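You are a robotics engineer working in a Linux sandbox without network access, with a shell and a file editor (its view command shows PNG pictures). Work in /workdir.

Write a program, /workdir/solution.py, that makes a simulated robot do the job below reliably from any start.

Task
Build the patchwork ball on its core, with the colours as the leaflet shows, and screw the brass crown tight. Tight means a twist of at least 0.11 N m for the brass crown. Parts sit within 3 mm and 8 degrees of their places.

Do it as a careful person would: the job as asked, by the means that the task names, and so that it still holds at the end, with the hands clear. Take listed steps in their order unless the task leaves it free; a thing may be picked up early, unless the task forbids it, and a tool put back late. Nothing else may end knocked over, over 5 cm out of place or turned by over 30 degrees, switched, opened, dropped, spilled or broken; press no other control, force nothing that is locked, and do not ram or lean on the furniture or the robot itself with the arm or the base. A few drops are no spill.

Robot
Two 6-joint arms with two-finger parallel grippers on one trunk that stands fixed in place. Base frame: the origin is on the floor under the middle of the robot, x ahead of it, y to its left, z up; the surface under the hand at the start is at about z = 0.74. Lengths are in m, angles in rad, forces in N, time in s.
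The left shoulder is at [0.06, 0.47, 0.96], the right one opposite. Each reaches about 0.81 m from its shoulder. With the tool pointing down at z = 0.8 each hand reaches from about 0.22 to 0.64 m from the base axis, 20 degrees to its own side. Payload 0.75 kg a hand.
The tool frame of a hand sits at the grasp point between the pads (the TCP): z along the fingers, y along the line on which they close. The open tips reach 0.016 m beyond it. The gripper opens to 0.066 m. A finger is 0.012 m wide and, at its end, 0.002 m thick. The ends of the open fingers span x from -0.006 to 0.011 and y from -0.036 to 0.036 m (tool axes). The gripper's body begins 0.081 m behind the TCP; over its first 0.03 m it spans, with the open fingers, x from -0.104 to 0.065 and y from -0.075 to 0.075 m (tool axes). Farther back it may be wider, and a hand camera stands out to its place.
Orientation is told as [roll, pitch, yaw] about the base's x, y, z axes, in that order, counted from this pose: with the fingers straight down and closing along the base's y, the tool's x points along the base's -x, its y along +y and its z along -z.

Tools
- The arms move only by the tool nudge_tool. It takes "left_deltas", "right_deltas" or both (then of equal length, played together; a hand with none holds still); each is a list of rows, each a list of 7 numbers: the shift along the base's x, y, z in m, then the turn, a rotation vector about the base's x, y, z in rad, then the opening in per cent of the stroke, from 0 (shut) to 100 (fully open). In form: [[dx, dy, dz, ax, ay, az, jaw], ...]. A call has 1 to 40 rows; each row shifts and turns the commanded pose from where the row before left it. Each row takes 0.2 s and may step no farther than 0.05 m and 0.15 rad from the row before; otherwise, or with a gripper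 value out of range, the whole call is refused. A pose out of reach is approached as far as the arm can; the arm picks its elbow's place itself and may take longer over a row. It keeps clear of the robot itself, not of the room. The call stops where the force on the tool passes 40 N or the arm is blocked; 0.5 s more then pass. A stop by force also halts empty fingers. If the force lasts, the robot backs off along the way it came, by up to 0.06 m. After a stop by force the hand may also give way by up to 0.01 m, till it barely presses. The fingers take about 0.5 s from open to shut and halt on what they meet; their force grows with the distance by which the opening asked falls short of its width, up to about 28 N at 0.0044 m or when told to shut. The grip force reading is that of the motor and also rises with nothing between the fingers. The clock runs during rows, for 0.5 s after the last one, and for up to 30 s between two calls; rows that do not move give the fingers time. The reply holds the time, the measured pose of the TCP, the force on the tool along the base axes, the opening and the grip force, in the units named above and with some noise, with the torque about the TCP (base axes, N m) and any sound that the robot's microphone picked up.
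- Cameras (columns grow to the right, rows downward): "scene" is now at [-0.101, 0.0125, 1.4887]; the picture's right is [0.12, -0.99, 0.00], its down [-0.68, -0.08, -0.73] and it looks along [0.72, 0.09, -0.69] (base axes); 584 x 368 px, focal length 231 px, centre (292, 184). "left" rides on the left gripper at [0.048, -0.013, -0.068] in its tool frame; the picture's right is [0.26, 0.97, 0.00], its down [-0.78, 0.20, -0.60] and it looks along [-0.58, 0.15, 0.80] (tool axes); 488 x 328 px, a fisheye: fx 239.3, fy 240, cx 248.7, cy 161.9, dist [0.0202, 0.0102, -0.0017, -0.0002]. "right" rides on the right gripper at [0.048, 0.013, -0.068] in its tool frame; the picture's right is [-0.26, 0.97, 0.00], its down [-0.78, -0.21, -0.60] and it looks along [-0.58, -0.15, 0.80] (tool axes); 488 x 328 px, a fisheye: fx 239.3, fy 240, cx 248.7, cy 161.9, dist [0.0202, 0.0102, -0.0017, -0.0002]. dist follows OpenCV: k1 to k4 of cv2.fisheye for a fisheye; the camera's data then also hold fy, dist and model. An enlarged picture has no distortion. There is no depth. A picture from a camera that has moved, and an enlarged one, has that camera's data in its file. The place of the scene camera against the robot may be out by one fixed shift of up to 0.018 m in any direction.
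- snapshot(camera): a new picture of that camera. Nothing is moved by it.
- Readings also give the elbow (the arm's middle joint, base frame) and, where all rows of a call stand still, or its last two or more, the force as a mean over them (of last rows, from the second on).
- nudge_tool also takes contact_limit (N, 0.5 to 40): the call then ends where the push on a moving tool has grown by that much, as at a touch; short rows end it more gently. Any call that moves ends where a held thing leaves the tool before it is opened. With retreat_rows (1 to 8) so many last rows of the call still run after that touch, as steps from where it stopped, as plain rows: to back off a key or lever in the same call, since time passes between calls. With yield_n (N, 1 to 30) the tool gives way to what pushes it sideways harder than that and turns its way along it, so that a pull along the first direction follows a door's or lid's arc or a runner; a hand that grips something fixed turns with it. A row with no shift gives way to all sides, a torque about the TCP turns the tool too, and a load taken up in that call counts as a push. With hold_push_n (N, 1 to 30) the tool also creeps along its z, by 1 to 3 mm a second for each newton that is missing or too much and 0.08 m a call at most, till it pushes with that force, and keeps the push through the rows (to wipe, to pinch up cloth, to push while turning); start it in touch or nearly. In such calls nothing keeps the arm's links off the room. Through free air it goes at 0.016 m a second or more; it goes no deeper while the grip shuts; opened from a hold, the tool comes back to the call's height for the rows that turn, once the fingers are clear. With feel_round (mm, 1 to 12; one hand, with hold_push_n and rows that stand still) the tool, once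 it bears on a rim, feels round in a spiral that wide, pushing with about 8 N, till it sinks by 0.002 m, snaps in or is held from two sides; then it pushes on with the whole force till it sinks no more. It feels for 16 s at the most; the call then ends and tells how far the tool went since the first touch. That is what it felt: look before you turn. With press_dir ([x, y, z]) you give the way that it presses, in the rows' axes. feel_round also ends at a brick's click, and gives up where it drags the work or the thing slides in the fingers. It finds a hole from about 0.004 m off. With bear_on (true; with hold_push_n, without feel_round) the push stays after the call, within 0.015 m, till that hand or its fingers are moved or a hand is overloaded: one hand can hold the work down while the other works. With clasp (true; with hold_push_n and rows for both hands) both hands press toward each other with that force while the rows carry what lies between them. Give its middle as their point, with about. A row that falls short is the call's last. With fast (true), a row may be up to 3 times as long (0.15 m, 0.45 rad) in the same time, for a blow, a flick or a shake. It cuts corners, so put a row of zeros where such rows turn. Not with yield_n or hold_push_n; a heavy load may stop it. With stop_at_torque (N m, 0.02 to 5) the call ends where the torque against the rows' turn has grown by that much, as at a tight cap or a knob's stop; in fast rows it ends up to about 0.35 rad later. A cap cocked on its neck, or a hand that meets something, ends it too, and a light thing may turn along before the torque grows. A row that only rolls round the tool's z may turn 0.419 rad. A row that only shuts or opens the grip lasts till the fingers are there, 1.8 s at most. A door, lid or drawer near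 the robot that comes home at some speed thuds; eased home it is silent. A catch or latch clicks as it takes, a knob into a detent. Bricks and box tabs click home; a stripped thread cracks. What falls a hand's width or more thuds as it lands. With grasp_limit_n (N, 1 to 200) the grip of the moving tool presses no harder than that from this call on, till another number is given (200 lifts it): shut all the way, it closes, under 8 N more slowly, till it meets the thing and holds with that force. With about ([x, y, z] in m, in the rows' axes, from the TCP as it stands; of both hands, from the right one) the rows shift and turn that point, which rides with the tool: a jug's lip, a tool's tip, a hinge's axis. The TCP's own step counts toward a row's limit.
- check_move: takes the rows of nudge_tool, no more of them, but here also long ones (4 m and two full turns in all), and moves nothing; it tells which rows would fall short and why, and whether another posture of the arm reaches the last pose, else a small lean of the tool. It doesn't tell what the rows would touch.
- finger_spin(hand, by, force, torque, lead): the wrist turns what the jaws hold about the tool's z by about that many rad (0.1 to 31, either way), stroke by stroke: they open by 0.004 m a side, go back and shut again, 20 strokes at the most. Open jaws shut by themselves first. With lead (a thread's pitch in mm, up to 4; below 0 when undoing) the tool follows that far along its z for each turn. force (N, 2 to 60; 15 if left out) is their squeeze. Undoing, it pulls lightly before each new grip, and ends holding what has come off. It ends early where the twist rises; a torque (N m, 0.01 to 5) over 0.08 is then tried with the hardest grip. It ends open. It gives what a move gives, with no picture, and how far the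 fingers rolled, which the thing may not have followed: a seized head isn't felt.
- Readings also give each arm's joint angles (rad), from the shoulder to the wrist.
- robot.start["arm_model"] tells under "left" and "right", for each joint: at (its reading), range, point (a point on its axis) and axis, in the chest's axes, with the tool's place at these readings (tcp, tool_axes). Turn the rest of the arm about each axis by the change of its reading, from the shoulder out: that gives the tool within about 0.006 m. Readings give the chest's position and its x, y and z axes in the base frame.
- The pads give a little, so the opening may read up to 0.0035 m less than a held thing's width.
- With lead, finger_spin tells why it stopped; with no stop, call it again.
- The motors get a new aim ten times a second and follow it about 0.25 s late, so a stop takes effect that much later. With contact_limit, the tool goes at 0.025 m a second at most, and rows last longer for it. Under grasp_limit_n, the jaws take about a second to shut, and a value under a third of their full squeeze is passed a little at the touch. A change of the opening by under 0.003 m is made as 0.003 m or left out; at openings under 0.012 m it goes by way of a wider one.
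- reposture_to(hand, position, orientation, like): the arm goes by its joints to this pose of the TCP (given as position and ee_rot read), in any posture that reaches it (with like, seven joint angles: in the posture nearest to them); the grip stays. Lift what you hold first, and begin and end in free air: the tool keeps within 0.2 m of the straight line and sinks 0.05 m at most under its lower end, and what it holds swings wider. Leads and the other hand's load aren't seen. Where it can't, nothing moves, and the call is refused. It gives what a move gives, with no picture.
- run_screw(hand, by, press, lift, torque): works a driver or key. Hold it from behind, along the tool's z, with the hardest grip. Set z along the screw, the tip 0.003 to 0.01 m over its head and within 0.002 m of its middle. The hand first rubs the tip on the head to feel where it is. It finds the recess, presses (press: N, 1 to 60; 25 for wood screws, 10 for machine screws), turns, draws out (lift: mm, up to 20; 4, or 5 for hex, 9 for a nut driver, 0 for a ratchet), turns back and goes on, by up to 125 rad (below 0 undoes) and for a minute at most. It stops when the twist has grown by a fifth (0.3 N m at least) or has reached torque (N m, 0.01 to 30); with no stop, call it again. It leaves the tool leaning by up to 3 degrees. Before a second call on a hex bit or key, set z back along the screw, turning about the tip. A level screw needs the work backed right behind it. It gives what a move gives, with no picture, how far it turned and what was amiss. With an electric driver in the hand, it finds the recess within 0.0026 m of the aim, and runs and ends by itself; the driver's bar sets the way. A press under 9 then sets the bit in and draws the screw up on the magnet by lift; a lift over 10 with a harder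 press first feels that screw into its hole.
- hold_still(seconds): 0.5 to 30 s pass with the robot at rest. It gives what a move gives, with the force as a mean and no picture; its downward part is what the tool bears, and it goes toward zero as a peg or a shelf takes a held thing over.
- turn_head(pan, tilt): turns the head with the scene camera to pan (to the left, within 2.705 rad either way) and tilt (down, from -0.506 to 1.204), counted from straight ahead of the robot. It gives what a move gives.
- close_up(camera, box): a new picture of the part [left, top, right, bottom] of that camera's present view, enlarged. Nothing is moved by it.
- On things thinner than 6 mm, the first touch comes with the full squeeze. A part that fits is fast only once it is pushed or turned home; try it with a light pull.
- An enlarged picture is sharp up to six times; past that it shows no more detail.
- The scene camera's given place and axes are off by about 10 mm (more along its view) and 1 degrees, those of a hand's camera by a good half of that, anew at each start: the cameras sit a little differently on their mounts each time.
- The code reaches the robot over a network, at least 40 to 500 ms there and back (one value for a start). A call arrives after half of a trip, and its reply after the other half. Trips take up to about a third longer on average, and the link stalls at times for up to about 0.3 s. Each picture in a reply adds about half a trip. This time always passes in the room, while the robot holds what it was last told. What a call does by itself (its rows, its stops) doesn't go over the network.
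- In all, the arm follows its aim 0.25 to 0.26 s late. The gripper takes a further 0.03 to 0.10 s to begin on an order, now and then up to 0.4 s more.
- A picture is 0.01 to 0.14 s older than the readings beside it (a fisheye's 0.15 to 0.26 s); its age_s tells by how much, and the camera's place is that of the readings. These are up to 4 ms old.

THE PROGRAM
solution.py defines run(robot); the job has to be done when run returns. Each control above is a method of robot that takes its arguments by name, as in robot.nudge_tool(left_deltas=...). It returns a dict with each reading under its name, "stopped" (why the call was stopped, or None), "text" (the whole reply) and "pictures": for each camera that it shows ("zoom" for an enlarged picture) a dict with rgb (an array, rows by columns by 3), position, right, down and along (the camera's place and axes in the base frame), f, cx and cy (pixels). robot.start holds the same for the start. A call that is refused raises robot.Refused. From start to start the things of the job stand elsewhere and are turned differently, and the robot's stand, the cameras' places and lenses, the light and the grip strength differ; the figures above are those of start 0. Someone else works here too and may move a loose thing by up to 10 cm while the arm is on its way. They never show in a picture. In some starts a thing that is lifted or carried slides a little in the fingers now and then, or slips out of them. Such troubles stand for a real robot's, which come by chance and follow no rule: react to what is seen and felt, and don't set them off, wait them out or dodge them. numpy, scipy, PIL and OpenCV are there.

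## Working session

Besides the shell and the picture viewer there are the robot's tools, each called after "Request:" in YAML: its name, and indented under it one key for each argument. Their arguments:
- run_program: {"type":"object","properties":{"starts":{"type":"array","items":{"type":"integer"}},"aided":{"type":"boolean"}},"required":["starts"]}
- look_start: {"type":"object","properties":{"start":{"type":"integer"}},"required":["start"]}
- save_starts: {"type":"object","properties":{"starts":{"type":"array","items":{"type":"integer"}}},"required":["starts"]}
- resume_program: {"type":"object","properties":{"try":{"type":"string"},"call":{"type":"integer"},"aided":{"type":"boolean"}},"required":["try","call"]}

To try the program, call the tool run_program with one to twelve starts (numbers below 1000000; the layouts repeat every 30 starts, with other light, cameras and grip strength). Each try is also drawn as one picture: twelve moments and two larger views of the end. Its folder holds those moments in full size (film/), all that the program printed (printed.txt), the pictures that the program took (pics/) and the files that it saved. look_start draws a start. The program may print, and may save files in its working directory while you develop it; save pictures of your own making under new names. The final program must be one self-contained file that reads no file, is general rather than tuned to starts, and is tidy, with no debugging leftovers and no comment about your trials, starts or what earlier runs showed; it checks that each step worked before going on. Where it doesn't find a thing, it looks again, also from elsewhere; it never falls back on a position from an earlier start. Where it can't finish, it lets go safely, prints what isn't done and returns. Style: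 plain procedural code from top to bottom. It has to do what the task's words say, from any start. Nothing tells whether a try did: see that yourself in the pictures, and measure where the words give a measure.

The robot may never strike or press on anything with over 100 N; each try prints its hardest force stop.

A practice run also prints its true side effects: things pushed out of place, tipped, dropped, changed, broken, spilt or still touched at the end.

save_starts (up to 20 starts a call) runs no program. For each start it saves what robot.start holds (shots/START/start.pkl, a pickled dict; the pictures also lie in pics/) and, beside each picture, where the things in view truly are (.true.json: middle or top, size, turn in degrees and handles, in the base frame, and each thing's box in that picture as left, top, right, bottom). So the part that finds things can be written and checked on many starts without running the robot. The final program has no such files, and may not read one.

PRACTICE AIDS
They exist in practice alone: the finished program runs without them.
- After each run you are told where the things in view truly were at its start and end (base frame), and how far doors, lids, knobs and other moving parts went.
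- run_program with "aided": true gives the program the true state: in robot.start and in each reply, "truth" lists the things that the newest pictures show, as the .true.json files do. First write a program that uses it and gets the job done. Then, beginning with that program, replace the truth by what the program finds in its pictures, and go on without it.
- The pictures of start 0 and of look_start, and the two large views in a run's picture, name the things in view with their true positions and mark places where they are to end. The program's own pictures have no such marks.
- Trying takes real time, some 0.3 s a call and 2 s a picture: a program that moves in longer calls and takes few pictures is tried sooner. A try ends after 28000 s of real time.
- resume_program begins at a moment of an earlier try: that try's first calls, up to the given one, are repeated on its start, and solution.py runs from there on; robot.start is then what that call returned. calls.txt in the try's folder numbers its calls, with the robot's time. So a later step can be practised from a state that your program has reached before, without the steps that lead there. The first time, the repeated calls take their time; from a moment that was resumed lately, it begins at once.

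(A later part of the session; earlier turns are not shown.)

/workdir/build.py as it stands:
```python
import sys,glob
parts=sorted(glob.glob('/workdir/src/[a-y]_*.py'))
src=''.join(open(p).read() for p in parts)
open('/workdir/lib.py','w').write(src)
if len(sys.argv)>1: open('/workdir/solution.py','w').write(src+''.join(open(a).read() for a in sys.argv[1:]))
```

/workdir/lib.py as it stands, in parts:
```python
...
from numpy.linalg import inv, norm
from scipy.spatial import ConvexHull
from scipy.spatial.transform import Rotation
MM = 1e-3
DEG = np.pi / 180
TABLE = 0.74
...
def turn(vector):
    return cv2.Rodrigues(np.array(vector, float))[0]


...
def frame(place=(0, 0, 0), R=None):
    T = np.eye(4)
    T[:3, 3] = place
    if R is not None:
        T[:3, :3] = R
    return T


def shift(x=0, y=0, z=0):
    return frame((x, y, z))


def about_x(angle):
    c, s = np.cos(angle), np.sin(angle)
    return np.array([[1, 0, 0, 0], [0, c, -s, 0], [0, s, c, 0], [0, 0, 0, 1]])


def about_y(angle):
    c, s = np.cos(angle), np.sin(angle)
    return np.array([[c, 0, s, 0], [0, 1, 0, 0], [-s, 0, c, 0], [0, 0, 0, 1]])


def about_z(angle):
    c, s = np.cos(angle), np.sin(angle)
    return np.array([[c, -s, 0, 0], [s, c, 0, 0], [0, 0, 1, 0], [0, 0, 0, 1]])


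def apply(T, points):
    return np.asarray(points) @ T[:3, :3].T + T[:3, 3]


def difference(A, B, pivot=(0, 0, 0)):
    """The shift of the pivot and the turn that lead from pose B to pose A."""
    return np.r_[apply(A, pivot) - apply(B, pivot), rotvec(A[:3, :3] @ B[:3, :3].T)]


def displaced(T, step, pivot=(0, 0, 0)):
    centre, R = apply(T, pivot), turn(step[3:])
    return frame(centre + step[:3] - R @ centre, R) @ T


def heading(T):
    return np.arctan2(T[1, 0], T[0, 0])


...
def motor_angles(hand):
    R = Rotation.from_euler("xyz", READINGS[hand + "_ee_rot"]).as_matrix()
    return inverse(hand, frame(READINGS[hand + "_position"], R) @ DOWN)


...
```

View /workdir/pics/a.png

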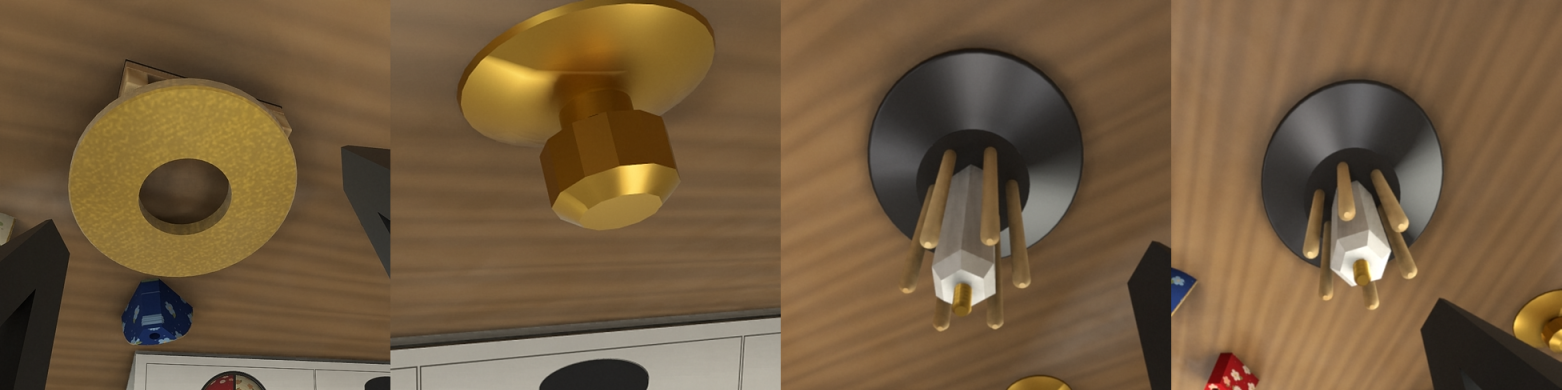

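```bash
cd /workdir/src; cat > b_models.py <<'E'


# ---------------------------------------------------------------- shapes (sizes in mm, as convex solids)

def circle(radius, z, count, at=(0, 0), phase=0):
    angles = phase + np.arange(count) * 2 * np.pi / count
    return np.c_[at[0] + radius * np.cos(angles), at[1] + radius * np.sin(angles), np.full(count, z)]


def lathe(profile, count, at=(0, 0), phase=0):
    return np.vstack([circle(radius, z, count, at, phase) for radius, z in profile])


def solid(corners, spacing=1.5, crease=20):
    """A convex solid with its edges sampled as rows of place, direction, two face normals and sharpness."""
    corners = np.array(corners) * MM
    hull = ConvexHull(corners)
    edges = []
    for i, (triangle, neighbours) in enumerate(zip(hull.simplices, hull.neighbors)):
        for k, j in enumerate(neighbours):
            first, second = hull.equations[i, :3], hull.equations[j, :3]
            if j < i or first @ second > 0.99999:
                continue
            a, b = corners[np.delete(triangle, k)]
            count = max(1, round(norm(b - a) / spacing / MM))
            edges += [np.r_[a + t * (b - a), (b - a) / norm(b - a), first, second, first @ second < np.cos(crease * DEG)]
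                      for t in (np.arange(count) + 0.5) / count]
    middle = corners.mean(0)
    return {"edges": np.array(edges), "planes": np.unique(hull.equations.round(6), axis=0), "corners": corners,
            "middle": middle, "radius": norm(corners - middle, axis=1).max()}


def hole_rim(radius, z, facing, at=(0, 0), count=24):
    normals = np.tile([0, 0, facing], (count, 1))
    along = circle(1, 0, count, phase=np.pi / 2)
    return {"edges": np.c_[circle(radius, z, count, at) * MM, along, normals, normals, np.ones(count)], "planes": None}


def segment_shape():
    """x points outward from the core's axis, z from the flat face to the pole."""
    corners = [[11.45, side * 5.85, z] for side in (-1, 1) for z in (0, 42)]
    for z in np.linspace(0, 42, 11):
        radius = np.sqrt(56.73 ** 2 - (z + 6.1) ** 2)
        half = 30 * DEG - np.arcsin(1.3 / radius)
        corners += [[radius * np.cos(a) - 1.25, radius * np.sin(a), z] for a in np.linspace(-half, half, 11)]
    return [solid(corners), hole_rim(3.6, 42, 1, (19.65, 0)), hole_rim(3.6, 0, -1, (19.65, 0))]


def core_shape():
    """Foot, seat, hexagonal post, screw and six dowels, the first of them along x."""
    corner = 1 / np.cos(30 * DEG)
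    post = [(10.55 * corner, 35.5), (10.55 * corner, 122.1), (7.05 * corner, 128.1)]
    return [solid(lathe([(60, 0), (60, 6.7)], 72), 3),
            solid(lathe([(28.75, 35), (28.75, 35.5)], 48), 3),
            solid(lathe(post, 6, phase=30 * DEG)),
            solid(lathe([(2.9, 128.1), (2.9, 138.9), (2.3, 139.5)], 16), crease=30),
            *[solid(lathe([(3.1, 35.5), (3.1, 124), (1.05, 127.15)], 12, at), 2.5, 50) for at in circle(19.65, 0, 6)]]


def finger_shapes(width):
    """Both fingers in the tool frame; only the edges near the tips are kept."""
    fingers = []
    for side in (-1, 1):
        tip = [[x, side * (width / MM / 2 + y), 16] for x in (-2.4, 7.4) for y in (0, 2.05)]
        root = [[x, side * (width / MM / 2 + y), -45] for x in (-25, 19.5) for y in (6.5, 30.1)]
        finger = solid(tip + root, crease=120)
        finger["edges"] = finger["edges"][finger["edges"][:, 2] > -0.022]
        fingers.append(finger)
    return fingers


SEGMENT = segment_shape()
CORE = core_shape()
E
cat > c_vision.py <<'E'


# ---------------------------------------------------------------- fitting shapes to pictures

def stated_camera(picture):
    axes = np.c_[picture["right"], picture["down"], picture["along"]]
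    return frame(picture["position"], Rotation.from_matrix(axes).as_matrix())


def as_view(picture, eye, screens=()):
    """An undistorted picture with its camera's pose and the (shape, pose) pairs that stand in its way."""
    logs = np.log(picture["rgb"].astype(np.float32) + 12)
    red, green, blue = cv2.split(logs)
    tones = cv2.merge([logs.mean(2), 1.5 * (red - blue), 2.5 * (green - (red + blue) / 2)])
    return {"rgb": picture["rgb"], "tones": tones, "f": picture["f"], "eye": eye, "screens": list(screens),
            "centre": np.array([picture["cx"], picture["cy"]]) - 0.5}


def pixels(view, points):
    """Where points, given in the camera's frame, show."""
    return points[..., :2] / points[..., 2:] * view["f"] + view["centre"]


def hidden(points, eye, shape, owner=None):
    covered = np.zeros(len(points), bool)
    rays = eye - points
    rays /= norm(rays, axis=1)[:, None]
    for k, part in enumerate(shape):
        if part["planes"] is None:
            continue
        to_middle = part["middle"] - points
        near = ~covered & ((to_middle ** 2).sum(1) - (to_middle * rays).sum(1) ** 2 < part["radius"] ** 2)
        if owner is not None:
            near &= owner != k
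        if near.any():
            normals, offsets = part["planes"][:, :3], part["planes"][:, 3]
            slope = rays[near] @ normals.T + 1e-12
            meet = -(points[near] @ normals.T + offsets) / slope
            enter, leave = np.where(slope < 0, meet, -1).max(1), np.where(slope > 0, meet, 9).min(1)
            covered[near] = np.maximum(enter, 0.4 * MM) < leave
    return covered


def outline(view, shape, pose):
    """The visible edge points of a shape: their places, pixels, outward picture normals and weights."""
    T = inv(view["eye"]) @ pose
    eye = inv(T)[:3, 3]
    edges = np.vstack([part["edges"] for part in shape])
    owner = np.concatenate([np.full(len(part["edges"]), k) for k, part in enumerate(shape)])
    rays = eye - edges[:, :3]
    rays /= norm(rays, axis=1)[:, None]
    first, second = (rays * edges[:, 6:9]).sum(1), (rays * edges[:, 9:12]).sum(1)
    border = (first > 0) != (second > 0)
    seen = apply(T, edges[:, :3])
    at = pixels(view, seen)
    keep = border | ((first > 0.1) & (second > 0.1) & (edges[:, 12] > 0))
    keep &= (seen[:, 2] > 0.01) & (at > 3).all(1) & (at < np.array(view["rgb"].shape[1::-1]) - 4).all(1)
    keep[keep] = ~hidden(edges[keep, :3], eye, shape, owner[keep])
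    for screen, place in view["screens"]:
        into = inv(place) @ view["eye"]
        keep[keep] = ~hidden(apply(into, seen[keep]), into[:3, 3], screen)
    edges, seen, at = edges[keep], seen[keep], at[keep]
    along = pixels(view, seen + edges[:, 3:6] @ T[:3, :3].T * 1e-4) - at
    length = norm(along, axis=1) + 1e-12
    across = np.c_[along[:, 1], -along[:, 0]] / length[:, None]
    outward = pixels(view, seen + (edges[:, 6:9] + edges[:, 9:12]) @ T[:3, :3].T * 1e-4) - at
    across *= np.where((across * outward).sum(1) < 0, -1, 1)[:, None]
    return {"points": edges[:, :3], "seen": seen, "at": at, "across": across, "border": border[keep],
            "weight": np.minimum(1, length * seen[:, 2] / view["f"] / 1e-4)}


def profiles(image, line, steps):
    """The image sampled across each outline point."""
    along = np.c_[-line["across"][:, 1], line["across"][:, 0]]
    grids = [(line["at"] + a * along)[:, None] + steps[None, :, None] * line["across"][:, None] for a in (-2, 0, 2)]
    return sum(cv2.remap(image, grid.astype(np.float32), None, cv2.INTER_LINEAR, borderMode=cv2.BORDER_REPLICATE)
               for grid in grids) / 3


def edge_candidates(view, line, reach, mask):
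    """Offsets of the picture's edges across each outline point, and how much each looks like the shape's edge."""
    grain = max(1, reach / 4)
    steps = np.arange(-14, 15) * 0.75 * grain
    if ("blurred", grain) not in view:
        view["blurred", grain] = cv2.GaussianBlur(view["tones"], (0, 0), 0.6 * grain)
    tones = profiles(view["blurred", grain], line, steps)
    strength = norm(tones[:, 2:] - tones[:, :-2], axis=2)
    before, here, after = strength[:, :-2], strength[:, 1:-1], strength[:, 2:]
    fraction = np.clip(0.5 * (after - before) / (2 * here - before - after + 1e-9), -0.5, 0.5)
    likeness = ((here >= after) & (here > before)) * here ** 2 / (here ** 2 + 0.07 ** 2)
    if mask is not None:
        inside = np.pad(profiles(cv2.GaussianBlur(mask, (0, 0), 1.5 * grain), line, steps), ((0, 0), (1, 1)), "edge")
        leaving = np.clip(2 * (inside[:, :-6] - inside[:, 6:]), 0, 1)
        likeness *= np.where(line["border"][:, None], 0.1 + 0.9 * leaving, 0.5)
    return steps[2:-2] + fraction * 0.75 * grain, likeness


def fit(view, shape, pose, prior, spread, pivot, mask=None, reaches=(8, 5, 3, 2, 1.5, 1, 1)):
    """Draw a pose onto the picture's edges; gives the share of the outline that is confirmed, and the pose."""
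    stiffness = 1 / np.array(spread) ** 2
    for reach in reaches:
        line = outline(view, shape, pose)
        if len(line["at"]) < 20:
            return 0.0, pose
        offsets, likeness = edge_candidates(view, line, reach, mask)
        seen, across = line["seen"], line["across"]
        pull = np.c_[across, -(across * seen[:, :2]).sum(1) / seen[:, 2]] * view["f"] / seen[:, 2:]
        pull = pull @ view["eye"][:3, :3].T
        jacobian = np.c_[pull, np.cross(apply(pose, line["points"]) - apply(pose, pivot), pull)]
        strayed, step = difference(pose, prior, pivot), np.zeros(6)
        for _ in range(4):
            votes = likeness * np.exp(-0.5 * ((offsets - (jacobian @ step)[:, None]) / reach) ** 2)
            total = votes.sum(1)
            confidence = total / (total + 0.25)
            weighted = jacobian.T * line["weight"] * confidence / (2.5 * reach) ** 2
            step = np.linalg.solve(weighted @ jacobian + np.diag(stiffness),
                                   weighted @ ((votes * offsets).sum(1) / (total + 1e-9)) - stiffness * strayed)
        pose = displaced(pose, step, pivot)
    return confidence @ line["weight"] / line["weight"].sum(), pose


def edge_maps(view, scale, mask):
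    """For 16 directions, how much each pixel looks like an inner edge and like the shape's border."""
    def slopes(image, blur):
        small = cv2.resize(image, None, fx=1 / scale, fy=1 / scale, interpolation=cv2.INTER_AREA)
        small = cv2.GaussianBlur(small, (0, 0), blur)
        return cv2.Sobel(small, cv2.CV_32F, 1, 0) / 4, cv2.Sobel(small, cv2.CV_32F, 0, 1) / 4

    def widened(image):
        return cv2.dilate(image.astype(np.float32), np.ones((3, 3)))

    right, down = slopes(view["tones"], 0.7)
    mask_slopes = None if mask is None else slopes(mask, 1.2)
    maps = []
    for angle in np.arange(16) * np.pi / 8:
        c, s = np.cos(angle), np.sin(angle)
        across, along = ((right * c + down * s) ** 2).sum(2), ((down * c - right * s) ** 2).sum(2)
        edge = cv2.GaussianBlur(widened(across / (across + 2 * along + 0.12 ** 2)), (0, 0), 0.8)
        if mask is None:
            maps.append((edge, edge))
        else:
            leaving = widened(np.clip(-3 * (mask_slopes[0] * c + mask_slopes[1] * s), 0, 1))
            maps.append((0.5 * edge, edge * (0.15 + 0.85 * leaving)))
    return np.array(maps)


def search(view, shape, poses, reach, pivot, mask=None, keep=4, scale=4):
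    """Slide each pose across the picture by up to reach; gives the best-matching ones."""
    to_camera = inv(view["eye"])
    half = int(reach * view["f"] / apply(to_camera @ poses[0], pivot)[2] / scale) + 1
    maps = np.pad(edge_maps(view, scale, mask), [(0, 0), (0, 0), (half + 1, half + 1), (half + 1, half + 1)],
                  constant_values=0.1)
    found = []
    for pose in poses:
        line = outline(view, shape, pose)
        if len(line["at"]) < 20:
            continue
        some = slice(None, None, max(1, len(line["at"]) // 150))
        cells = np.round((line["at"][some] + 0.5) / scale + 0.5).astype(int)
        directions = np.round(np.arctan2(line["across"][some, 1], line["across"][some, 0]) * 8 / np.pi).astype(int) % 16
        weights = line["weight"][some].astype(np.float32)
        match = sum(weight * maps[direction, int(border), v:v + 2 * half + 1, u:u + 2 * half + 1]
                    for (u, v), direction, border, weight in zip(cells, directions, line["border"][some], weights))
        match /= weights.sum()
        depth = apply(to_camera @ pose, pivot)[2]
        for v, u in zip(*np.nonzero((match == cv2.dilate(match, np.ones((5, 5)))) & (match > 0.85 * match.max()))):
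            slide = view["eye"][:3, :2] @ [u - half, v - half] * scale * depth / view["f"]
            found.append((match[v, u], frame(slide) @ pose))
    return [pose for _, pose in sorted(found, key=score_of, reverse=True)[:keep]]


def score_of(candidate):
    return candidate[0]
E
cat > d_arm.py <<'E'


# ---------------------------------------------------------------- arms

SIDE = {"left": 1, "right": -1}
LOWEST = np.array([-3.054, -1.815, 0.035, -3.054, -1.833, -3.054])
HIGHEST = np.array([3.054, 1.2217, 3.107, 3.054, 2.199, 3.054])
FRICTION = np.array([2.0, 5.5, 4.0, 1.5, 0.5, 2.0]) * 1e-3  # how far a moving joint trails its command
DOWN = about_y(np.pi)
FULL_OPENING = 0.066
READINGS = {}
ARM = {hand: {"offset": np.zeros(6), "slack": np.zeros(6), "jaw": 100} for hand in SIDE}


def shoulder(hand):
    return np.array([0.06, 0.47 * SIDE[hand], 0.96])


def forward(hand, q):
    return (frame(shoulder(hand)) @ about_z(q[0]) @ about_y(q[1]) @ shift(0.0595, 0, 0.3) @ about_y(q[2])
            @ shift(z=0.3) @ about_z(q[3]) @ about_y(q[4]) @ about_z(q[5]) @ shift(z=0.1998))


def inverse(hand, T):
    """The joint angles for a tool pose, or None beyond the arm's length."""
    upper, bend = np.hypot(0.0595, 0.3), np.arctan2(0.0595, 0.3)
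    wrist = T[:3, 3] - 0.1998 * T[:3, 2] - shoulder(hand)
    cosine = (wrist @ wrist - upper ** 2 - 0.09) / (0.6 * upper)
    if abs(cosine) > 1:
        return None
    elbow = np.arccos(cosine)
    swing = np.arctan2(wrist[1], wrist[0])
    lean = np.arctan2(np.hypot(*wrist[:2]), wrist[2]) - np.arctan2(0.3 * np.sin(elbow), upper + 0.3 * cosine)
    M = (about_z(swing) @ about_y(lean + elbow)).T @ T
    return np.array([swing, lean - bend, elbow + bend, np.arctan2(M[1, 2], M[0, 2]),
                     np.arccos(np.clip(M[2, 2], -1, 1)), np.arctan2(M[2, 1], -M[2, 0])])


def motor_angles(hand):
    R = Rotation.from_euler("xyz", READINGS[hand + "_ee_rot"]).as_matrix()
    return inverse(hand, frame(READINGS[hand + "_position"], R) @ DOWN)


def joints(hand):
    return motor_angles(hand) + ARM[hand]["offset"]


def tool(hand):
    return forward(hand, joints(hand))


def opening(hand):
    return READINGS[hand + "_gripper_width"]


def commanded(hand, q, slack):
    """The pose to ask for so that the arm, sagging and trailing, comes to the joint angles q."""
    elbow, forearm = 0.306 * np.sin(q[1] + 0.196), 0.3 * np.sin(q[1] + q[2])
    sag = np.array([0, 0.05 * elbow + 0.031 * forearm, 0.031 * forearm, 0, 0, 0])
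    return forward(hand, q - ARM[hand]["offset"] + slack - sag)


def play(robot, hand, rows, **options):
    """Send rows; tell whether all of them ran."""
    for first in range(0, len(rows), 40):
        reply = robot.nudge_tool(**{hand + "_deltas": rows[first:first + 40]}, **options)
        READINGS.update(reply)
        if reply["stopped"] or any("out of reach" in key for key in reply):
            print("cut short:", reply["stopped"], [(k, v) for k, v in reply.items() if "out of reach" in k])
            return False
    return True


def follow(robot, hand, path, stride=0.045, rest=0, **options):
    """Go through a list of joint angles."""
    arm, q = ARM[hand], joints(hand)
    pose, rows = commanded(hand, q, arm["slack"]), []
    for goal in path:
        slack = np.where(abs(goal - q) > 1e-3, FRICTION * np.sign(goal - q), arm["slack"])
        count = 1
        while True:
            poses = [pose] + [commanded(hand, q + (goal - q) * t, arm["slack"] + (slack - arm["slack"]) * t)
                              for t in np.arange(1, count + 1) / count]
            steps = np.array([difference(b, a) for a, b in zip(poses, poses[1:])])
            excess = max(norm(steps[:, :3], axis=1).max() / stride, norm(steps[:, 3:], axis=1).max() / 0.145)
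            if excess <= 1:
                break
            count = int(np.ceil(count * excess))
        rows += [step + [arm["jaw"]] for step in steps.tolist()]
        pose, q, arm["slack"] = poses[-1], goal, slack
    return play(robot, hand, rows + [[0] * 6 + [arm["jaw"]]] * rest, **options)


def straight(hand, start, goal, spacing=0.02):
    """Joint angles along the straight way between two tool poses."""
    step = difference(goal, start)
    count = int(max(norm(step[:3]) / spacing, norm(step[3:]) / 0.14)) + 1
    return [inverse(hand, displaced(start, step * t)) for t in np.arange(1, count + 1) / count]


def settle(robot, hand, goal, tolerance=0.8 * MM, tries=8):
    """Correct the tool's pose by its readings until it is within the tolerance."""
    for _ in range(tries):
        miss = difference(goal, tool(hand))
        if norm(miss[:2]) < tolerance and abs(miss[2]) < 1.5 * tolerance and norm(miss[3:]) < 15 * tolerance:
            return True
        q = joints(hand)
        follow(robot, hand, [q + 0.8 * (inverse(hand, goal) - q)], stride=0.003, rest=1)
    return False


def set_jaws(robot, hand, width, **options):
    ARM[hand]["jaw"] = float(np.clip(100 * width / FULL_OPENING, 0, 100))
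    play(robot, hand, [[0] * 6 + [ARM[hand]["jaw"]]], **options)
E
cat > e_eyes.py <<'E'


# ---------------------------------------------------------------- hand cameras and their calibration

SIGHTINGS = []  # measurements of the core, from which the joints' offsets and the cameras' mounts are learned
SITES = []  # the places (x, y, heading) at which the core has stood
CORE_PIVOT = (0, 0, 0.1)


def eye(hand):
    return tool(hand) @ ARM[hand]["mount"]


def close_view(robot, hand, centre, radius):
    """An enlarged view of a ball of space, or None if the hand's camera doesn't face it."""
    lens = robot.start["pictures"][hand]
    x, y, z = apply(inv(eye(hand)), centre)
    angle = np.arctan2(np.hypot(x, y), z)
    at = np.array([lens["cx"], lens["cy"]]) + lens["f"] * angle * np.array([x, y]) / np.hypot(x, y)
    size = np.array(lens["rgb"].shape[1::-1])
    half = np.clip(lens["f"] * np.arcsin(min(1, radius / norm([x, y, z]))), 40, size.min() / 2)
    at = np.clip(at, half, size - half)
    picture = robot.close_up(camera=hand, box=np.r_[at - half, at + half].astype(int).tolist())["pictures"]["zoom"]
    return as_view(picture, eye(hand), [(finger_shapes(opening(hand)), tool(hand))])


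def learn_mount(robot, hand):
    """Find the camera's true place on the hand from how it sees the open fingers."""
    picture = robot.close_up(camera=hand, box=[84, 0, 412, 328])["pictures"]["zoom"]
    stated = inv(tool(hand)) @ stated_camera(picture)
    view, fingers = as_view(picture, stated), finger_shapes(opening(hand))
    light = view["tones"][..., 0]
    dark = np.clip((np.percentile(light, 75) - light) / 0.5, 0, 1).astype(np.float32)
    starts = [search(view, fingers, [frame(stated[:3, 2] * depth)], 0.012, (0, 0, 0), dark, keep=1)[0]
              for depth in (-0.016, -0.008, 0, 0.008, 0.016)]
    score, pose = max((fit(view, fingers, start, np.eye(4), [0.01] * 3 + [0.012] * 3, stated[:3, 3], dark)
                       for start in starts), key=score_of)
    ARM[hand]["mount"] = ARM[hand]["first mount"] = inv(pose) @ stated
    return score


def site_pose(site):
    return shift(site[0], site[1], TABLE) @ about_z(site[2])


def calibrate():
    """Fit the joints' offsets, the cameras' mounts and the core's places to all sightings."""
    def unpack(values):
        for hand, part in zip(SIDE, values[:24].reshape(2, 12)):
            ARM[hand]["offset"] = part[:6]
            ARM[hand]["mount"] = ARM[hand]["first mount"] @ frame(part[6:9], turn(part[9:]))
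            ARM[hand]["learned"] = part
        SITES[:] = values[24:].reshape(-1, 3)

    def misfits(values):
        unpack(values)
        misses = [difference(forward(hand, angles + ARM[hand]["offset"]) @ ARM[hand]["mount"] @ seen,
                             site_pose(SITES[site]), CORE_PIVOT) / ([0.4 * MM] * 3 + [0.15 * DEG] * 3)
                  for hand, angles, seen, site in SIGHTINGS]
        tamed = [miss / (1 + miss @ miss / 50) ** 0.25 for miss in misses]
        return np.concatenate(tamed + [values[:24] / np.tile([2.5 * DEG] * 6 + [1.5 * MM] * 3 + [0.5 * DEG] * 3, 2)])

    values = np.concatenate([ARM[hand].get("learned", np.zeros(12)) for hand in SIDE] + SITES)
    unpack(least_squares(misfits, values, x_scale=0.01, max_nfev=8).x)
E
sed -i 's/^from scipy.spatial import ConvexHull/from scipy.optimize import least_squares\nfrom scipy.spatial import ConvexHull/' a_geometry.py
cat > ../dbg.py <<'E'
from lib import *
def draw(view,shape,T,img=None,col=(0,255,0),k=1):
    if img is None: img=cv2.resize(np.ascontiguousarray(view['rgb']),None,fx=k,fy=k,interpolation=cv2.INTER_CUBIC)
    for u in outline(view,shape,T)['at']: cv2.circle(img,tuple(np.round(((u+.5)*k-.5)*16).astype(int).tolist()),10,col,-1,cv2.LINE_AA,4)
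    return img
def sheet(ims,out,cols,scale=1):
    h=max(i.shape[0] for i in ims); w=max(i.shape[1] for i in ims); rows=-(-len(ims)//cols)
    W=np.zeros((rows*h,cols*w,3),np.uint8)
    for k,i in enumerate(ims): W[k//cols*h:k//cols*h+i.shape[0],k%cols*w:k%cols*w+i.shape[1]]=i
    cv2.imwrite(out,cv2.resize(W,None,fx=scale,fy=scale,interpolation=cv2.INTER_AREA)[...,::-1])
np.set_printoptions(precision=2,suppress=True,linewidth=170)
E
cat > ../exp/common.py <<'E'

import pickle
np.set_printoptions(precision=2,suppress=True,linewidth=170)
LOG=[]
def keep(tag,view,**k):
    LOG.append((tag,{a:b for a,b in view.items() if a in('rgb','f','eye','centre','screens')},k)); pickle.dump(LOG,open('log.pkl','wb'))
def say(hand,tag): print(tag,'t%.0f'%READINGS['time'],tool(hand)[:3,3]*1e3,'F',READINGS[hand+'_wrist_force'],READINGS[hand+'_torque'],'w',opening(hand),READINGS[hand+'_gripper_force'],[v for k,v in READINGS.items() if 'sound' in k or 'heard' in k])
def go(robot,hand,T,**k): return follow(robot,hand,[inverse(hand,T)],**k)
def line(robot,hand,T,**k): return follow(robot,hand,straight(hand,tool(hand),T),**k)
def facing(hand,p): return np.arctan2(*(np.array(p)-shoulder(hand))[1::-1])
def sight(robot,hand,guess,reach,yaws=(0,),screens=()):
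    view=close_view(robot,hand,apply(guess,(0,0,.07)),.085+reach/2); view['screens']+=list(screens)
    wide=reach>.02
    cs=search(view,CORE,[displaced(guess@about_z(y),np.r_[view['eye'][:3,2]*d,0,0,0],CORE_PIVOT) for y in yaws for d in((-.008,.008) if wide else (0,))],reach,CORE_PIVOT,keep=3 if wide else 1)
    sc,T=max((fit(view,CORE,c,c,[.02]*3+[.1]*3,CORE_PIVOT) for c in cs),key=score_of)
    keep('core',view,T=T); d=difference(T,guess,CORE_PIVOT); print('core',hand,round(sc,2),d[:3]*1e3,d[3:]/DEG); return sc,T,view
def note(hand,T,new=False):
    if new: SITES.append(np.r_[T[:2,3],heading(T)])
    SIGHTINGS.append((hand,motor_angles(hand),inv(eye(hand))@T,len(SITES)-1)); calibrate()
def calib(robot,hand,guess):
    for k,(spin,tx,ty) in enumerate([(0,0,15),(70,15,30),(130,-15,10),(-60,-15,35),(-120,15,15)]):
        c=guess[:3,3]+[0,0,.1]
        for ty in range(ty,70,5):
            T=frame(c)@about_z(facing(hand,c))@about_x(tx*DEG)@about_y(-ty*DEG)@about_z(spin*DEG)@DOWN@shift(0,0,-.09); q=inverse(hand,T)
            if q is not None and q[2]>.4: break
        go(robot,hand,T,rest=1)
        new=not SITES
        sc,T,_=sight(robot,hand,guess,.035 if k==0 else .025,np.arange(-30,30,10)*DEG if new else (0,))
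        note(hand,T,new); guess=site_pose(SITES[-1])
    print(hand,ARM[hand]['offset']/DEG,ARM[hand]['learned'][6:9]*1e3,SITES[-1]*[1e3,1e3,1/DEG])
def truth(robot,name,r=None): return [t for t in (r or READINGS)['truth'] if name in t['name']]
def park(robot,hand): go(robot,hand,shift(.28,.45*SIDE[hand],1.05)@DOWN)
E
cat > ../exp/e2.py <<'E'
def run(robot):
    READINGS.update(robot.start); h='left'
    for hand in SIDE: print(learn_mount(robot,hand))
    park(robot,'right')
    calib(robot,h,site_pose([.41,.05,0]))
    K=site_pose(SITES[-1])
    G=K@about_z(30*DEG)@shift(0,0,.127)@DOWN@shift(-.0025)
    go(robot,h,shift(z=.04)@G); settle(robot,h,shift(z=.04)@G); line(robot,h,G); settle(robot,h,G); say(h,'at')
    set_jaws(robot,h,0,grasp_limit_n=15); say(h,'grip')
    READINGS.update(robot.hold_still(seconds=1)); say(h,'still')
    line(robot,h,shift(z=.06)@G,stride=.015); say(h,'up')
    READINGS.update(robot.hold_still(seconds=1)); say(h,'still')
    sight(robot,h,tool(h)@inv(G)@K,.01)
    keep('scene',as_view(robot.close_up(camera='scene',box=[200,80,380,200])['pictures']['zoom'],np.eye(4)))
    G2=shift(.27-K[0,3],.06-K[1,3])@G
    line(robot,h,shift(z=.06)@G2,stride=.02); say(h,'over')
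    line(robot,h,G2,stride=.01); say(h,'down')
    set_jaws(robot,h,.066); say(h,'open'); print(READINGS['text'])
    line(robot,h,shift(z=.06)@G2,rest=1)
    sc,T,_=sight(robot,h,G2@inv(G)@K,.02); note(h,T,True); print(SITES[-1]*[1e3,1e3,1/DEG])
    park(robot,h)
    pickle.dump((ARM,SIGHTINGS,SITES),open('state.pkl','wb'))
E
cd ..; python3 build.py exp/common.py exp/e2.py; python3 -c "
from dbg import *
import time
t=time.time(); finger_shapes(.05); print(time.time()-t)
q=np.array([.3,.2,1.2,.4,1.,-.5]); print(inverse('left',forward('left',q)))"
```

```text
0.007321596145629883
[ 0.3  0.2  1.2  0.4  1.  -0.5]
```

Request:
run_program:
  starts: [10]
  aided: true

```text
start 10: the program ran to its end; ended at 72 s after 41 calls; force stops 0; side effects: none; picture: runs/012_start10/film.png
truly, at the start (base frame, m): ball core stand middle [0.408, 0.047, 0.81], turned 4.0 degrees; red ball segment middle [0.457, 0.287, 0.773], turned -179.0 degrees; blue ball segment middle [0.549, 0.209, 0.773], turned -179.0 degrees; cream ball segment middle [0.456, 0.367, 0.773], turned -179.0 degrees; red ball segment middle [0.546, 0.369, 0.773], turned -179.0 degrees; blue ball segment middle [0.547, 0.289, 0.773], turned -179.0 degrees; cream ball segment middle [0.459, 0.207, 0.773], turned -179.0 degrees; blue ball segment middle [0.708, -0.146, 0.761], turned 18.0 degrees; cream ball segment middle [0.524, -0.361, 0.761], turned -33.0 degrees; red ball segment middle [0.341, -0.255, 0.761], turned 86.0 degrees; blue ball segment middle [0.286, -0.073, 0.761], turned 93.0 degrees; cream ball segment middle [0.664, -0.263, 0.761], turned -174.0 degrees; red ball segment middle [0.352, -0.147, 0.761], turned -71.0 degrees; gold braid ring middle [0.595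, -0.151, 0.768], turned -95.0 degrees; brass crown middle [0.599, -0.004, 0.756], turned 56.0 degrees; ring rest middle [0.595, -0.151, 0.752], turned -95.0 degrees
truly, at the end (base frame, m): ball core stand middle [0.404, 0.051, 0.81], turned 4.0 degrees; red ball segment middle [0.457, 0.287, 0.773], turned -179.0 degrees; blue ball segment middle [0.549, 0.209, 0.773], turned -179.0 degrees; cream ball segment middle [0.456, 0.367, 0.773], turned -179.0 degrees; red ball segment middle [0.546, 0.369, 0.773], turned -179.0 degrees; blue ball segment middle [0.547, 0.289, 0.773], turned -179.0 degrees; cream ball segment middle [0.459, 0.207, 0.773], turned -179.0 degrees; blue ball segment middle [0.708, -0.146, 0.761], turned 18.0 degrees; cream ball segment middle [0.524, -0.361, 0.761], turned -33.0 degrees; red ball segment middle [0.341, -0.255, 0.761], turned 86.0 degrees; blue ball segment middle [0.286, -0.073, 0.761], turned 93.0 degrees; cream ball segment middle [0.664, -0.263, 0.761], turned -174.0 degrees; red ball segment middle [0.352, -0.147, 0.761], turned -71.0 degrees; gold braid ring middle [0.595, -0.151, 0.768], turned -95.0 degrees; brass crown middle [0.599, -0.004, 0.756], turned 56.0 degrees; segment peg board middle [0.516, 0.288, 0.757], turned -89.0 degrees
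0.7432736632642426
0.7393305258504975
core left 0.73 [ 2.36 -9.78 -1.98] [ 0.01 -2.98  4.38]
core left 0.74 [-0.47  2.93 -0.06] [-0.25  0.02 -0.25]
core left 0.71 [ 0.67 -1.59  1.31] [-0.35 -0.09 -0.01]
core left 0.74 [1.89 0.86 1.12] [-0.1  -0.    0.44]
core left 0.72 [-0.61  1.3  -0.92] [ 0.03 -0.16  0.04]
left [ 0.   -0.08 -0.72 -2.05  2.45 -0.14] [-0.01 -0.67 -0.68] [399.19  41.28   5.03]
at t51 [401.14  44.18 865.97] F [-2.8, 4.9, -3.1] [-0.03, -0.12, -0.11] w 0.066 0.0 []
grip t53 [400.79  42.51 869.8 ] F [-2.5, 2.7, -0.7] [-0.16, -0.19, -0.1] w 0.0447 12.8 []
still t55 [400.79  42.51 869.8 ] F [-1.9, 3.2, 0.1] [-0.19, -0.18, -0.07] w 0.0447 13.5 []
cut short: stopped in row 6 (left hand): the held thing left the tool; the commanded pose is now the measured one []
up t58 [399.7   42.94 918.1 ] F [-3.5, 3.4, -1.5] [0.03, -0.05, 0.0] w 0.0096 0.2 []
still t59 [400.3   42.74 918.18] F [-4.1, 6.4, -1.3] [-0.09, 0.02, -0.09] w 0.0 19.8 []
core left 0.31 [  4.51   4.79 -15.33] [-2.67  0.04  1.09]
over t63 [272.96  61.26 918.73] F [5.8, -11.0, -0.8] [0.13, 0.02, -0.11] w 0.0 19.8 []
down t65 [273.07  62.58 873.09] F [0.9, -1.3, 3.5] [0.08, 0.09, -0.05] w 0.0 19.9 []
open t66 [272.6   62.98 871.08] F [-1.1, 2.5, 1.1] [-0.16, 0.0, 0.05] w 0.0657 0.2 []
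time: 66.4
left_position: [0.2801, 0.062, 0.8674]
left_ee_rot: [-0.045, -0.033, 0.591]
left_wrist_force: [-1.1, 2.5, 1.1]
left_mean force: [0.05, 0.8, 2.64]
left_torque: [-0.16, 0.0, 0.05]
left_gripper_width: 0.0657
left_gripper_force: 0.2
left_joint angles: [1.093, 0.463, 0.0, 1.574, -0.044, 1.061, 1.703]
left_elbow: [0.1461, 0.304, 1.2019]
right_position: [0.2795, -0.4488, 1.049]
right_ee_rot: [0.0, -0.002, -0.002]
right_wrist_force: [0.7, 0.2, 0.3]
right_mean force: [0.9, 0.44, -0.06]
right_torque: [-0.01, -0.01, -0.03]
right_gripper_width: 0.066
right_gripper_force: 0.0
right_joint angles: [0.096, -0.459, 0.0, 2.053, 0.0, 1.548, 0.098]
right_elbow: [-0.019, -0.478, 1.255]
left joints allow a turn about the tool's z of: [4.712, -1.222]
chest position: [-0.0002, -0.0, 0.9602]
chest axes: [[1.0, 0.0, 0.0], [0.0, 1.0, 0.0], [0.0, 0.0, 1.0]]
head pan, tilt: [-0.171, 1.03]
core left 0.2 [22.33 -4.76  9.11] [ 1.   -0.63 -2.14]
[292.41  54.75   2.84]
```

```bash
cd /workdir; ls runs | tail -3; python3 -c "
from dbg import *; import pickle
L=pickle.load(open('runs/012_start10/log.pkl','rb'))
print([t for t,v,k in L])
sheet([L[0][1]['rgb'],L[5][1]['rgb'],L[6][1]['rgb']],'pics/a.png',3,.8)"; cat runs/012_start10/calls.txt | tr '\n' ';'
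```

```text
010_start10
011_start10
012_start10
['core', 'core', 'core', 'core', 'core', 'core', 'scene', 'core']
1 0.2 s close_up;2 0.7 s close_up;3 4.2 s nudge_tool;4 6.5 s nudge_tool;5 6.8 s close_up;6 10.0 s nudge_tool;7 10.3 s close_up;8 13.8 s nudge_tool;9 14.1 s close_up;10 20.5 s nudge_tool;11 20.8 s close_up;12 24.3 s nudge_tool;13 24.6 s close_up;14 31.0 s nudge_tool;15 32.3 s nudge_tool;16 33.6 s nudge_tool;17 34.9 s nudge_tool;18 36.3 s nudge_tool;19 37.5 s nudge_tool;20 38.7 s nudge_tool;21 40.0 s nudge_tool;22 41.2 s nudge_tool;23 42.6 s nudge_tool;24 44.1 s nudge_tool;25 45.7 s nudge_tool;26 46.9 s nudge_tool;27 48.1 s nudge_tool;28 49.7 s nudge_tool;29 51.1 s nudge_tool;30 53.1 s nudge_tool;31 54.9 s hold_still;32 57.5 s nudge_tool;33 59.3 s hold_still;34 59.6 s close_up;35 60.1 s close_up;36 62.7 s nudge_tool;37 64.9 s nudge_tool;38 66.4 s nudge_tool;39 68.1 s nudge_tool;40 68.4 s close_up;41 72.2 s nudge_tool;
```

View /workdir/pics/a.png

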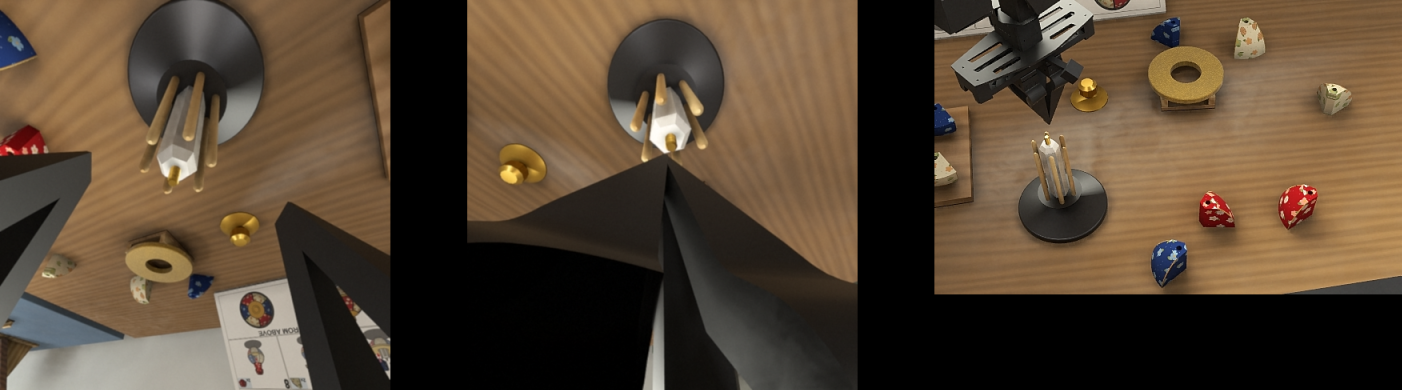

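```bash
cd /workdir; cat >> exp/common.py <<'E'
def restore(path,n=None):
    a,s,t=pickle.load(open(path,'rb'))
    for h in SIDE: ARM[h].update(a[h]); ARM[h]['slack']=np.zeros(6)
    SIGHTINGS[:]=s[:n]; SITES[:]=t[:max(x[3] for x in SIGHTINGS)+1]; calibrate()
def still(robot,h,tag,s=1):
    READINGS.update(robot.hold_still(seconds=s)); say(h,tag); print('   mean',READINGS.get(h+'_mean force'))
E
cat > exp/e3.py <<'E'
def run(robot):
    READINGS.update(robot.start); h='left'; restore('/workdir/runs/012_start10/state.pkl',5)
    K=site_pose(SITES[-1])
    G=K@about_z(30*DEG)@shift(0,0,.121)@DOWN@shift(-.0025)
    line(robot,h,G); say(h,'at')
    set_jaws(robot,h,0,grasp_limit_n=200); still(robot,h,'grip')
    for z in (.008,.016,.024,.032):
        play(robot,h,[[0,0,.004,0,0,0,0]]*2); still(robot,h,'up')
        v=close_view(robot,h,apply(K,(0,0,.07)),.09); sc,T=fit(v,CORE,K,K,[.02]*3+[.1]*3,CORE_PIVOT,reaches=(16,12,8,5,3,2,1,1)); keep('c',v,T=T); print(sc,T[:3,3]*1e3,READINGS['truth'][0] if 'truth' in READINGS else ''); K=T
    play(robot,h,[[0,0,-.004,0,0,0,0]]*8); still(robot,h,'down')
    for k in range(3):
        play(robot,h,[[-.004,0,0,0,0,0,0]]*5); still(robot,h,'drag')
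    set_jaws(robot,h,.066)
    play(robot,h,[[0,0,.03,0,0,0,100]]*3)
E
python3 build.py exp/common.py exp/e3.py
```

```text
(no output)
```

Request:
resume_program:
  try: "012_start10"
  call: 29
  aided: true

```text
start 10: the program crashed; ended at 59 s after 5 calls; force stops 0; side effects: ball core is still touched; picture: runs/013_start10/film.png
truly, at the start (base frame, m): ball core stand middle [0.408, 0.047, 0.81], turned 4.0 degrees; red ball segment middle [0.457, 0.287, 0.773], turned -179.0 degrees; blue ball segment middle [0.549, 0.209, 0.773], turned -179.0 degrees; cream ball segment middle [0.456, 0.367, 0.773], turned -179.0 degrees; red ball segment middle [0.546, 0.369, 0.773], turned -179.0 degrees; blue ball segment middle [0.547, 0.289, 0.773], turned -179.0 degrees; cream ball segment middle [0.459, 0.207, 0.773], turned -179.0 degrees; blue ball segment middle [0.708, -0.146, 0.761], turned 18.0 degrees; cream ball segment middle [0.524, -0.361, 0.761], turned -33.0 degrees; red ball segment middle [0.341, -0.255, 0.761], turned 86.0 degrees; blue ball segment middle [0.286, -0.073, 0.761], turned 93.0 degrees; cream ball segment middle [0.664, -0.263, 0.761], turned -174.0 degrees; red ball segment middle [0.352, -0.147, 0.761], turned -71.0 degrees; gold braid ring middle [0.595, -0.151, 0.768], turned -95.0 degrees; brass crown middle [0.599, -0.004, 0.756], turned 56.0 degrees; ring rest middle [0.595, -0.151, 0.752], turned -95.0 degrees
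truly, at the end (base frame, m): ball core stand middle [0.407, 0.047, 0.81], turned 4.0 degrees; red ball segment middle [0.457, 0.287, 0.773], turned -179.0 degrees; blue ball segment middle [0.549, 0.209, 0.773], turned -179.0 degrees; cream ball segment middle [0.456, 0.367, 0.773], turned -179.0 degrees; red ball segment middle [0.546, 0.369, 0.773], turned -179.0 degrees; blue ball segment middle [0.547, 0.289, 0.773], turned -179.0 degrees; cream ball segment middle [0.459, 0.207, 0.773], turned -179.0 degrees; blue ball segment middle [0.708, -0.146, 0.761], turned 18.0 degrees; cream ball segment middle [0.524, -0.361, 0.761], turned -33.0 degrees; red ball segment middle [0.341, -0.255, 0.761], turned 86.0 degrees; blue ball segment middle [0.286, -0.073, 0.761], turned 93.0 degrees; cream ball segment middle [0.664, -0.263, 0.761], turned -174.0 degrees; red ball segment middle [0.352, -0.147, 0.761], turned -71.0 degrees; gold braid ring middle [0.595, -0.151, 0.768], turned -95.0 degrees; brass crown middle [0.599, -0.004, 0.756], turned 56.0 degrees; segment peg board middle [0.516, 0.288, 0.757], turned -89.0 degrees
at t52 [400.24  40.77 866.4 ] F [0.2, 1.0, 1.4] [0.11, 0.0, 0.01] w 0.066 0.1 []
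grip t56 [399.54  41.69 866.  ] F [-5.3, 8.6, -0.1] [-0.36, -0.08, -0.12] w 0.0447 25.6 []
   mean [-5.73, 8.12, 0.94]
up t59 [399.11  42.19 866.24] F [-9.5, 13.1, -6.4] [-0.41, -0.27, -0.02] w 0.0447 25.7 []
   mean [-9.85, 13.32, -7.13]
Traceback (most recent call last):
  File "solution.py", line 541, in run
    v=close_view(robot,h,apply(K,(0,0,.07)),.09); sc,T=fit(v,CORE,K,K,[.02]*3+[.1]*3,CORE_PIVOT,reaches=(16,12,8,5,3,2,1,1)); keep('c',v,T=T); print(sc,T[:3,3]*1e3,READINGS['truth'][0] if 'truth' in READINGS else ''); K=T
  File "solution.py", line 446, in close_view
    lens = robot.start["pictures"][hand]
           ~~~~~~~~~~~~~~~~~~~~~~~^^^^^^
KeyError: 'left'
```

```bash
cd /workdir; python3 - <<'E'
import re
s=open('src/e_eyes.py').read()
s=s.replace('''    lens = robot.start["pictures"][hand]
    x, y, z''','''    focal, middle, size = ARM[hand]["lens"]
    x, y, z''').replace('''    at = np.array([lens["cx"], lens["cy"]]) + lens["f"] * angle * np.array([x, y]) / np.hypot(x, y)
    size = np.array(lens["rgb"].shape[1::-1])
    half = np.clip(lens["f"] * np''','''    at = middle + focal * angle * np.array([x, y]) / np.hypot(x, y)
    half = np.clip(focal * np''').replace('''    picture = robot.close_up(camera=hand, box=[84''','''    lens = robot.start["pictures"][hand]
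    ARM[hand]["lens"] = lens["f"], np.array([lens["cx"], lens["cy"]]), np.array(lens["rgb"].shape[1::-1])
    picture = robot.close_up(camera=hand, box=[84''')
open('src/e_eyes.py','w').write(s)
import pickle,numpy as np
a,s,t=pickle.load(open('runs/012_start10/state.pkl','rb')); d=pickle.load(open('shots/10/start.pkl','rb'))
for h in a:
    l=d['pictures'][h]; a[h]['lens']=l['f'],np.array([l['cx'],l['cy']]),np.array(l['rgb'].shape[1::-1])
pickle.dump((a,s,t),open('st10.pkl','wb'))
E
sed -i "s#runs/012_start10/state.pkl#st10.pkl#; s/READINGS\['truth'\]\[0\] if 'truth' in READINGS else ''/truth(robot,'core')/; s/for z in (.008,.016,.024,.032)/for z in range(6)/; s/-.004,0,0,0,0\]\]\*8/-.004,0,0,0,0]]*12/" exp/e3.py; python3 build.py exp/common.py exp/e3.py
```

```text
(no output)
```

Request:
resume_program:
  try: "012_start10"
  call: 29
  aided: true

```text
start 10: the program ran to its end; ended at 96 s after 31 calls; force stops 0; side effects: none; picture: runs/014_start10/film.png
truly, at the start (base frame, m): ball core stand middle [0.408, 0.047, 0.81], turned 4.0 degrees; red ball segment middle [0.457, 0.287, 0.773], turned -179.0 degrees; blue ball segment middle [0.549, 0.209, 0.773], turned -179.0 degrees; cream ball segment middle [0.456, 0.367, 0.773], turned -179.0 degrees; red ball segment middle [0.546, 0.369, 0.773], turned -179.0 degrees; blue ball segment middle [0.547, 0.289, 0.773], turned -179.0 degrees; cream ball segment middle [0.459, 0.207, 0.773], turned -179.0 degrees; blue ball segment middle [0.708, -0.146, 0.761], turned 18.0 degrees; cream ball segment middle [0.524, -0.361, 0.761], turned -33.0 degrees; red ball segment middle [0.341, -0.255, 0.761], turned 86.0 degrees; blue ball segment middle [0.286, -0.073, 0.761],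 turned 93.0 degrees; cream ball segment middle [0.664, -0.263, 0.761], turned -174.0 degrees; red ball segment middle [0.352, -0.147, 0.761], turned -71.0 degrees; gold braid ring middle [0.595, -0.151, 0.768], turned -95.0 degrees; brass crown middle [0.599, -0.004, 0.756], turned 56.0 degrees; ring rest middle [0.595, -0.151, 0.752], turned -95.0 degrees
truly, at the end (base frame, m): ball core stand middle [0.385, 0.055, 0.81], turned 7.0 degrees; red ball segment middle [0.457, 0.287, 0.773], turned -179.0 degrees; blue ball segment middle [0.549, 0.209, 0.773], turned -179.0 degrees; cream ball segment middle [0.456, 0.367, 0.773], turned -179.0 degrees; red ball segment middle [0.546, 0.369, 0.773], turned -179.0 degrees; blue ball segment middle [0.547, 0.289, 0.773], turned -179.0 degrees; cream ball segment middle [0.459, 0.207, 0.773], turned -179.0 degrees; blue ball segment middle [0.708, -0.146, 0.761], turned 18.0 degrees; cream ball segment middle [0.524, -0.361, 0.761], turned -33.0 degrees; red ball segment middle [0.341, -0.255, 0.761], turned 86.0 degrees; blue ball segment middle [0.286, -0.073, 0.761], turned 93.0 degrees; cream ball segment middle [0.664, -0.263, 0.761], turned -174.0 degrees; red ball segment middle [0.352, -0.147, 0.761], turned -71.0 degrees; gold braid ring middle [0.595, -0.151, 0.768], turned -95.0 degrees; brass crown middle [0.599, -0.004, 0.756], turned 56.0 degrees; segment peg board middle [0.516, 0.288, 0.757], turned -89.0 degrees
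.24  40.87 866.4 ] F [0.0, 1.3, 1.3] [0.11, 0.0, 0.01] w 0.066 0.1 []
grip t56 [399.54  41.69 866.  ] F [-5.3, 8.6, -0.1] [-0.36, -0.08, -0.12] w 0.0447 25.6 []
   mean [-5.73, 8.12, 0.94]
up t59 [399.11  42.19 866.24] F [-9.5, 13.1, -6.4] [-0.41, -0.27, -0.02] w 0.0447 25.7 []
   mean [-9.86, 13.33, -7.14]
0.7206074402156183 [398.98  41.98 740.53] [{'name': 'ball core stand', 'centre': [0.407, 0.047, 0.81], 'size': [0.12, 0.12, 0.14], 'yaw': 4.0, 'tilt': 0, 'foot_top_z': [0.74, 0.88]}]
up t62 [396.58  45.38 867.06] F [-11.5, 14.1, -10.8] [-0.13, -0.15, -0.03] w 0.0447 26.0 []
   mean [-11.3, 14.73, -10.63]
0.7156326245946936 [395.17  46.74 741.21] [{'name': 'ball core stand', 'centre': [0.404, 0.051, 0.811], 'size': [0.12, 0.12, 0.14], 'yaw': 4.0, 'tilt': 1, 'foot_top_z': [0.74, 0.882]}]
up t66 [396.02  45.2  870.62] F [-7.5, 10.5, -11.6] [-0.07, -0.14, -0.09] w 0.0447 26.0 []
   mean [-7.71, 10.49, -12.12]
0.7198339720242953 [394.03  47.23 744.83] [{'name': 'ball core stand', 'centre': [0.404, 0.052, 0.815], 'size': [0.12, 0.12, 0.14], 'yaw': 4.0, 'tilt': 1, 'foot_top_z': [0.743, 0.886]}]
up t69 [395.94  44.96 876.75] F [-7.4, 8.7, -13.0] [-0.15, -0.14, -0.03] w 0.0447 26.3 []
   mean [-7.5, 10.09, -13.03]
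0.719497593096463 [393.72  47.57 750.97] [{'name': 'ball core stand', 'centre': [0.404, 0.051, 0.821], 'size': [0.12, 0.12, 0.14], 'yaw': 4.0, 'tilt': 2, 'foot_top_z': [0.748, 0.893]}]
up t73 [395.68  44.6  882.29] F [-5.9, 8.0, -12.9] [-0.16, -0.16, 0.03] w 0.0447 26.2 []
   mean [-6.52, 8.66, -13.47]
0.7195697185041829 [393.12  47.44 756.53] [{'name': 'ball core stand', 'centre': [0.403, 0.051, 0.826], 'size': [0.12, 0.12, 0.14], 'yaw': 4.0, 'tilt': 2, 'foot_top_z': [0.754, 0.899]}]
up t76 [395.99  44.36 889.63] F [-4.9, 7.0, -13.8] [-0.15, -0.16, -0.02] w 0.0447 25.8 []
   mean [-5.26, 7.24, -14.24]
0.7211753167355409 [393.14  47.61 763.87] [{'name': 'ball core stand', 'centre': [0.403, 0.051, 0.833], 'size': [0.12, 0.12, 0.14], 'yaw': 4.0, 'tilt': 2, 'foot_top_z': [0.761, 0.906]}]
down t82 [398.9   41.91 865.95] F [4.8, -4.3, 5.5] [0.37, 0.35, -0.08] w 0.0447 25.9 []
   mean [4.49, -4.49, 5.3]
drag t86 [395.81  43.86 866.74] F [15.0, -12.6, 1.6] [-0.05, -0.02, -0.01] w 0.0447 25.9 []
   mean [15.4, -13.24, 1.16]
drag t89 [382.95  49.25 867.18] F [15.2, -10.2, 1.5] [-0.12, -0.03, 0.06] w 0.0447 25.2 []
   mean [15.45, -10.51, 1.36]
drag t93 [365.89  49.07 869.57] F [14.5, -9.1, 2.6] [-0.15, -0.17, 0.06] w 0.0447 26.2 []
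   mean [15.24, -9.36, 2.12]
```

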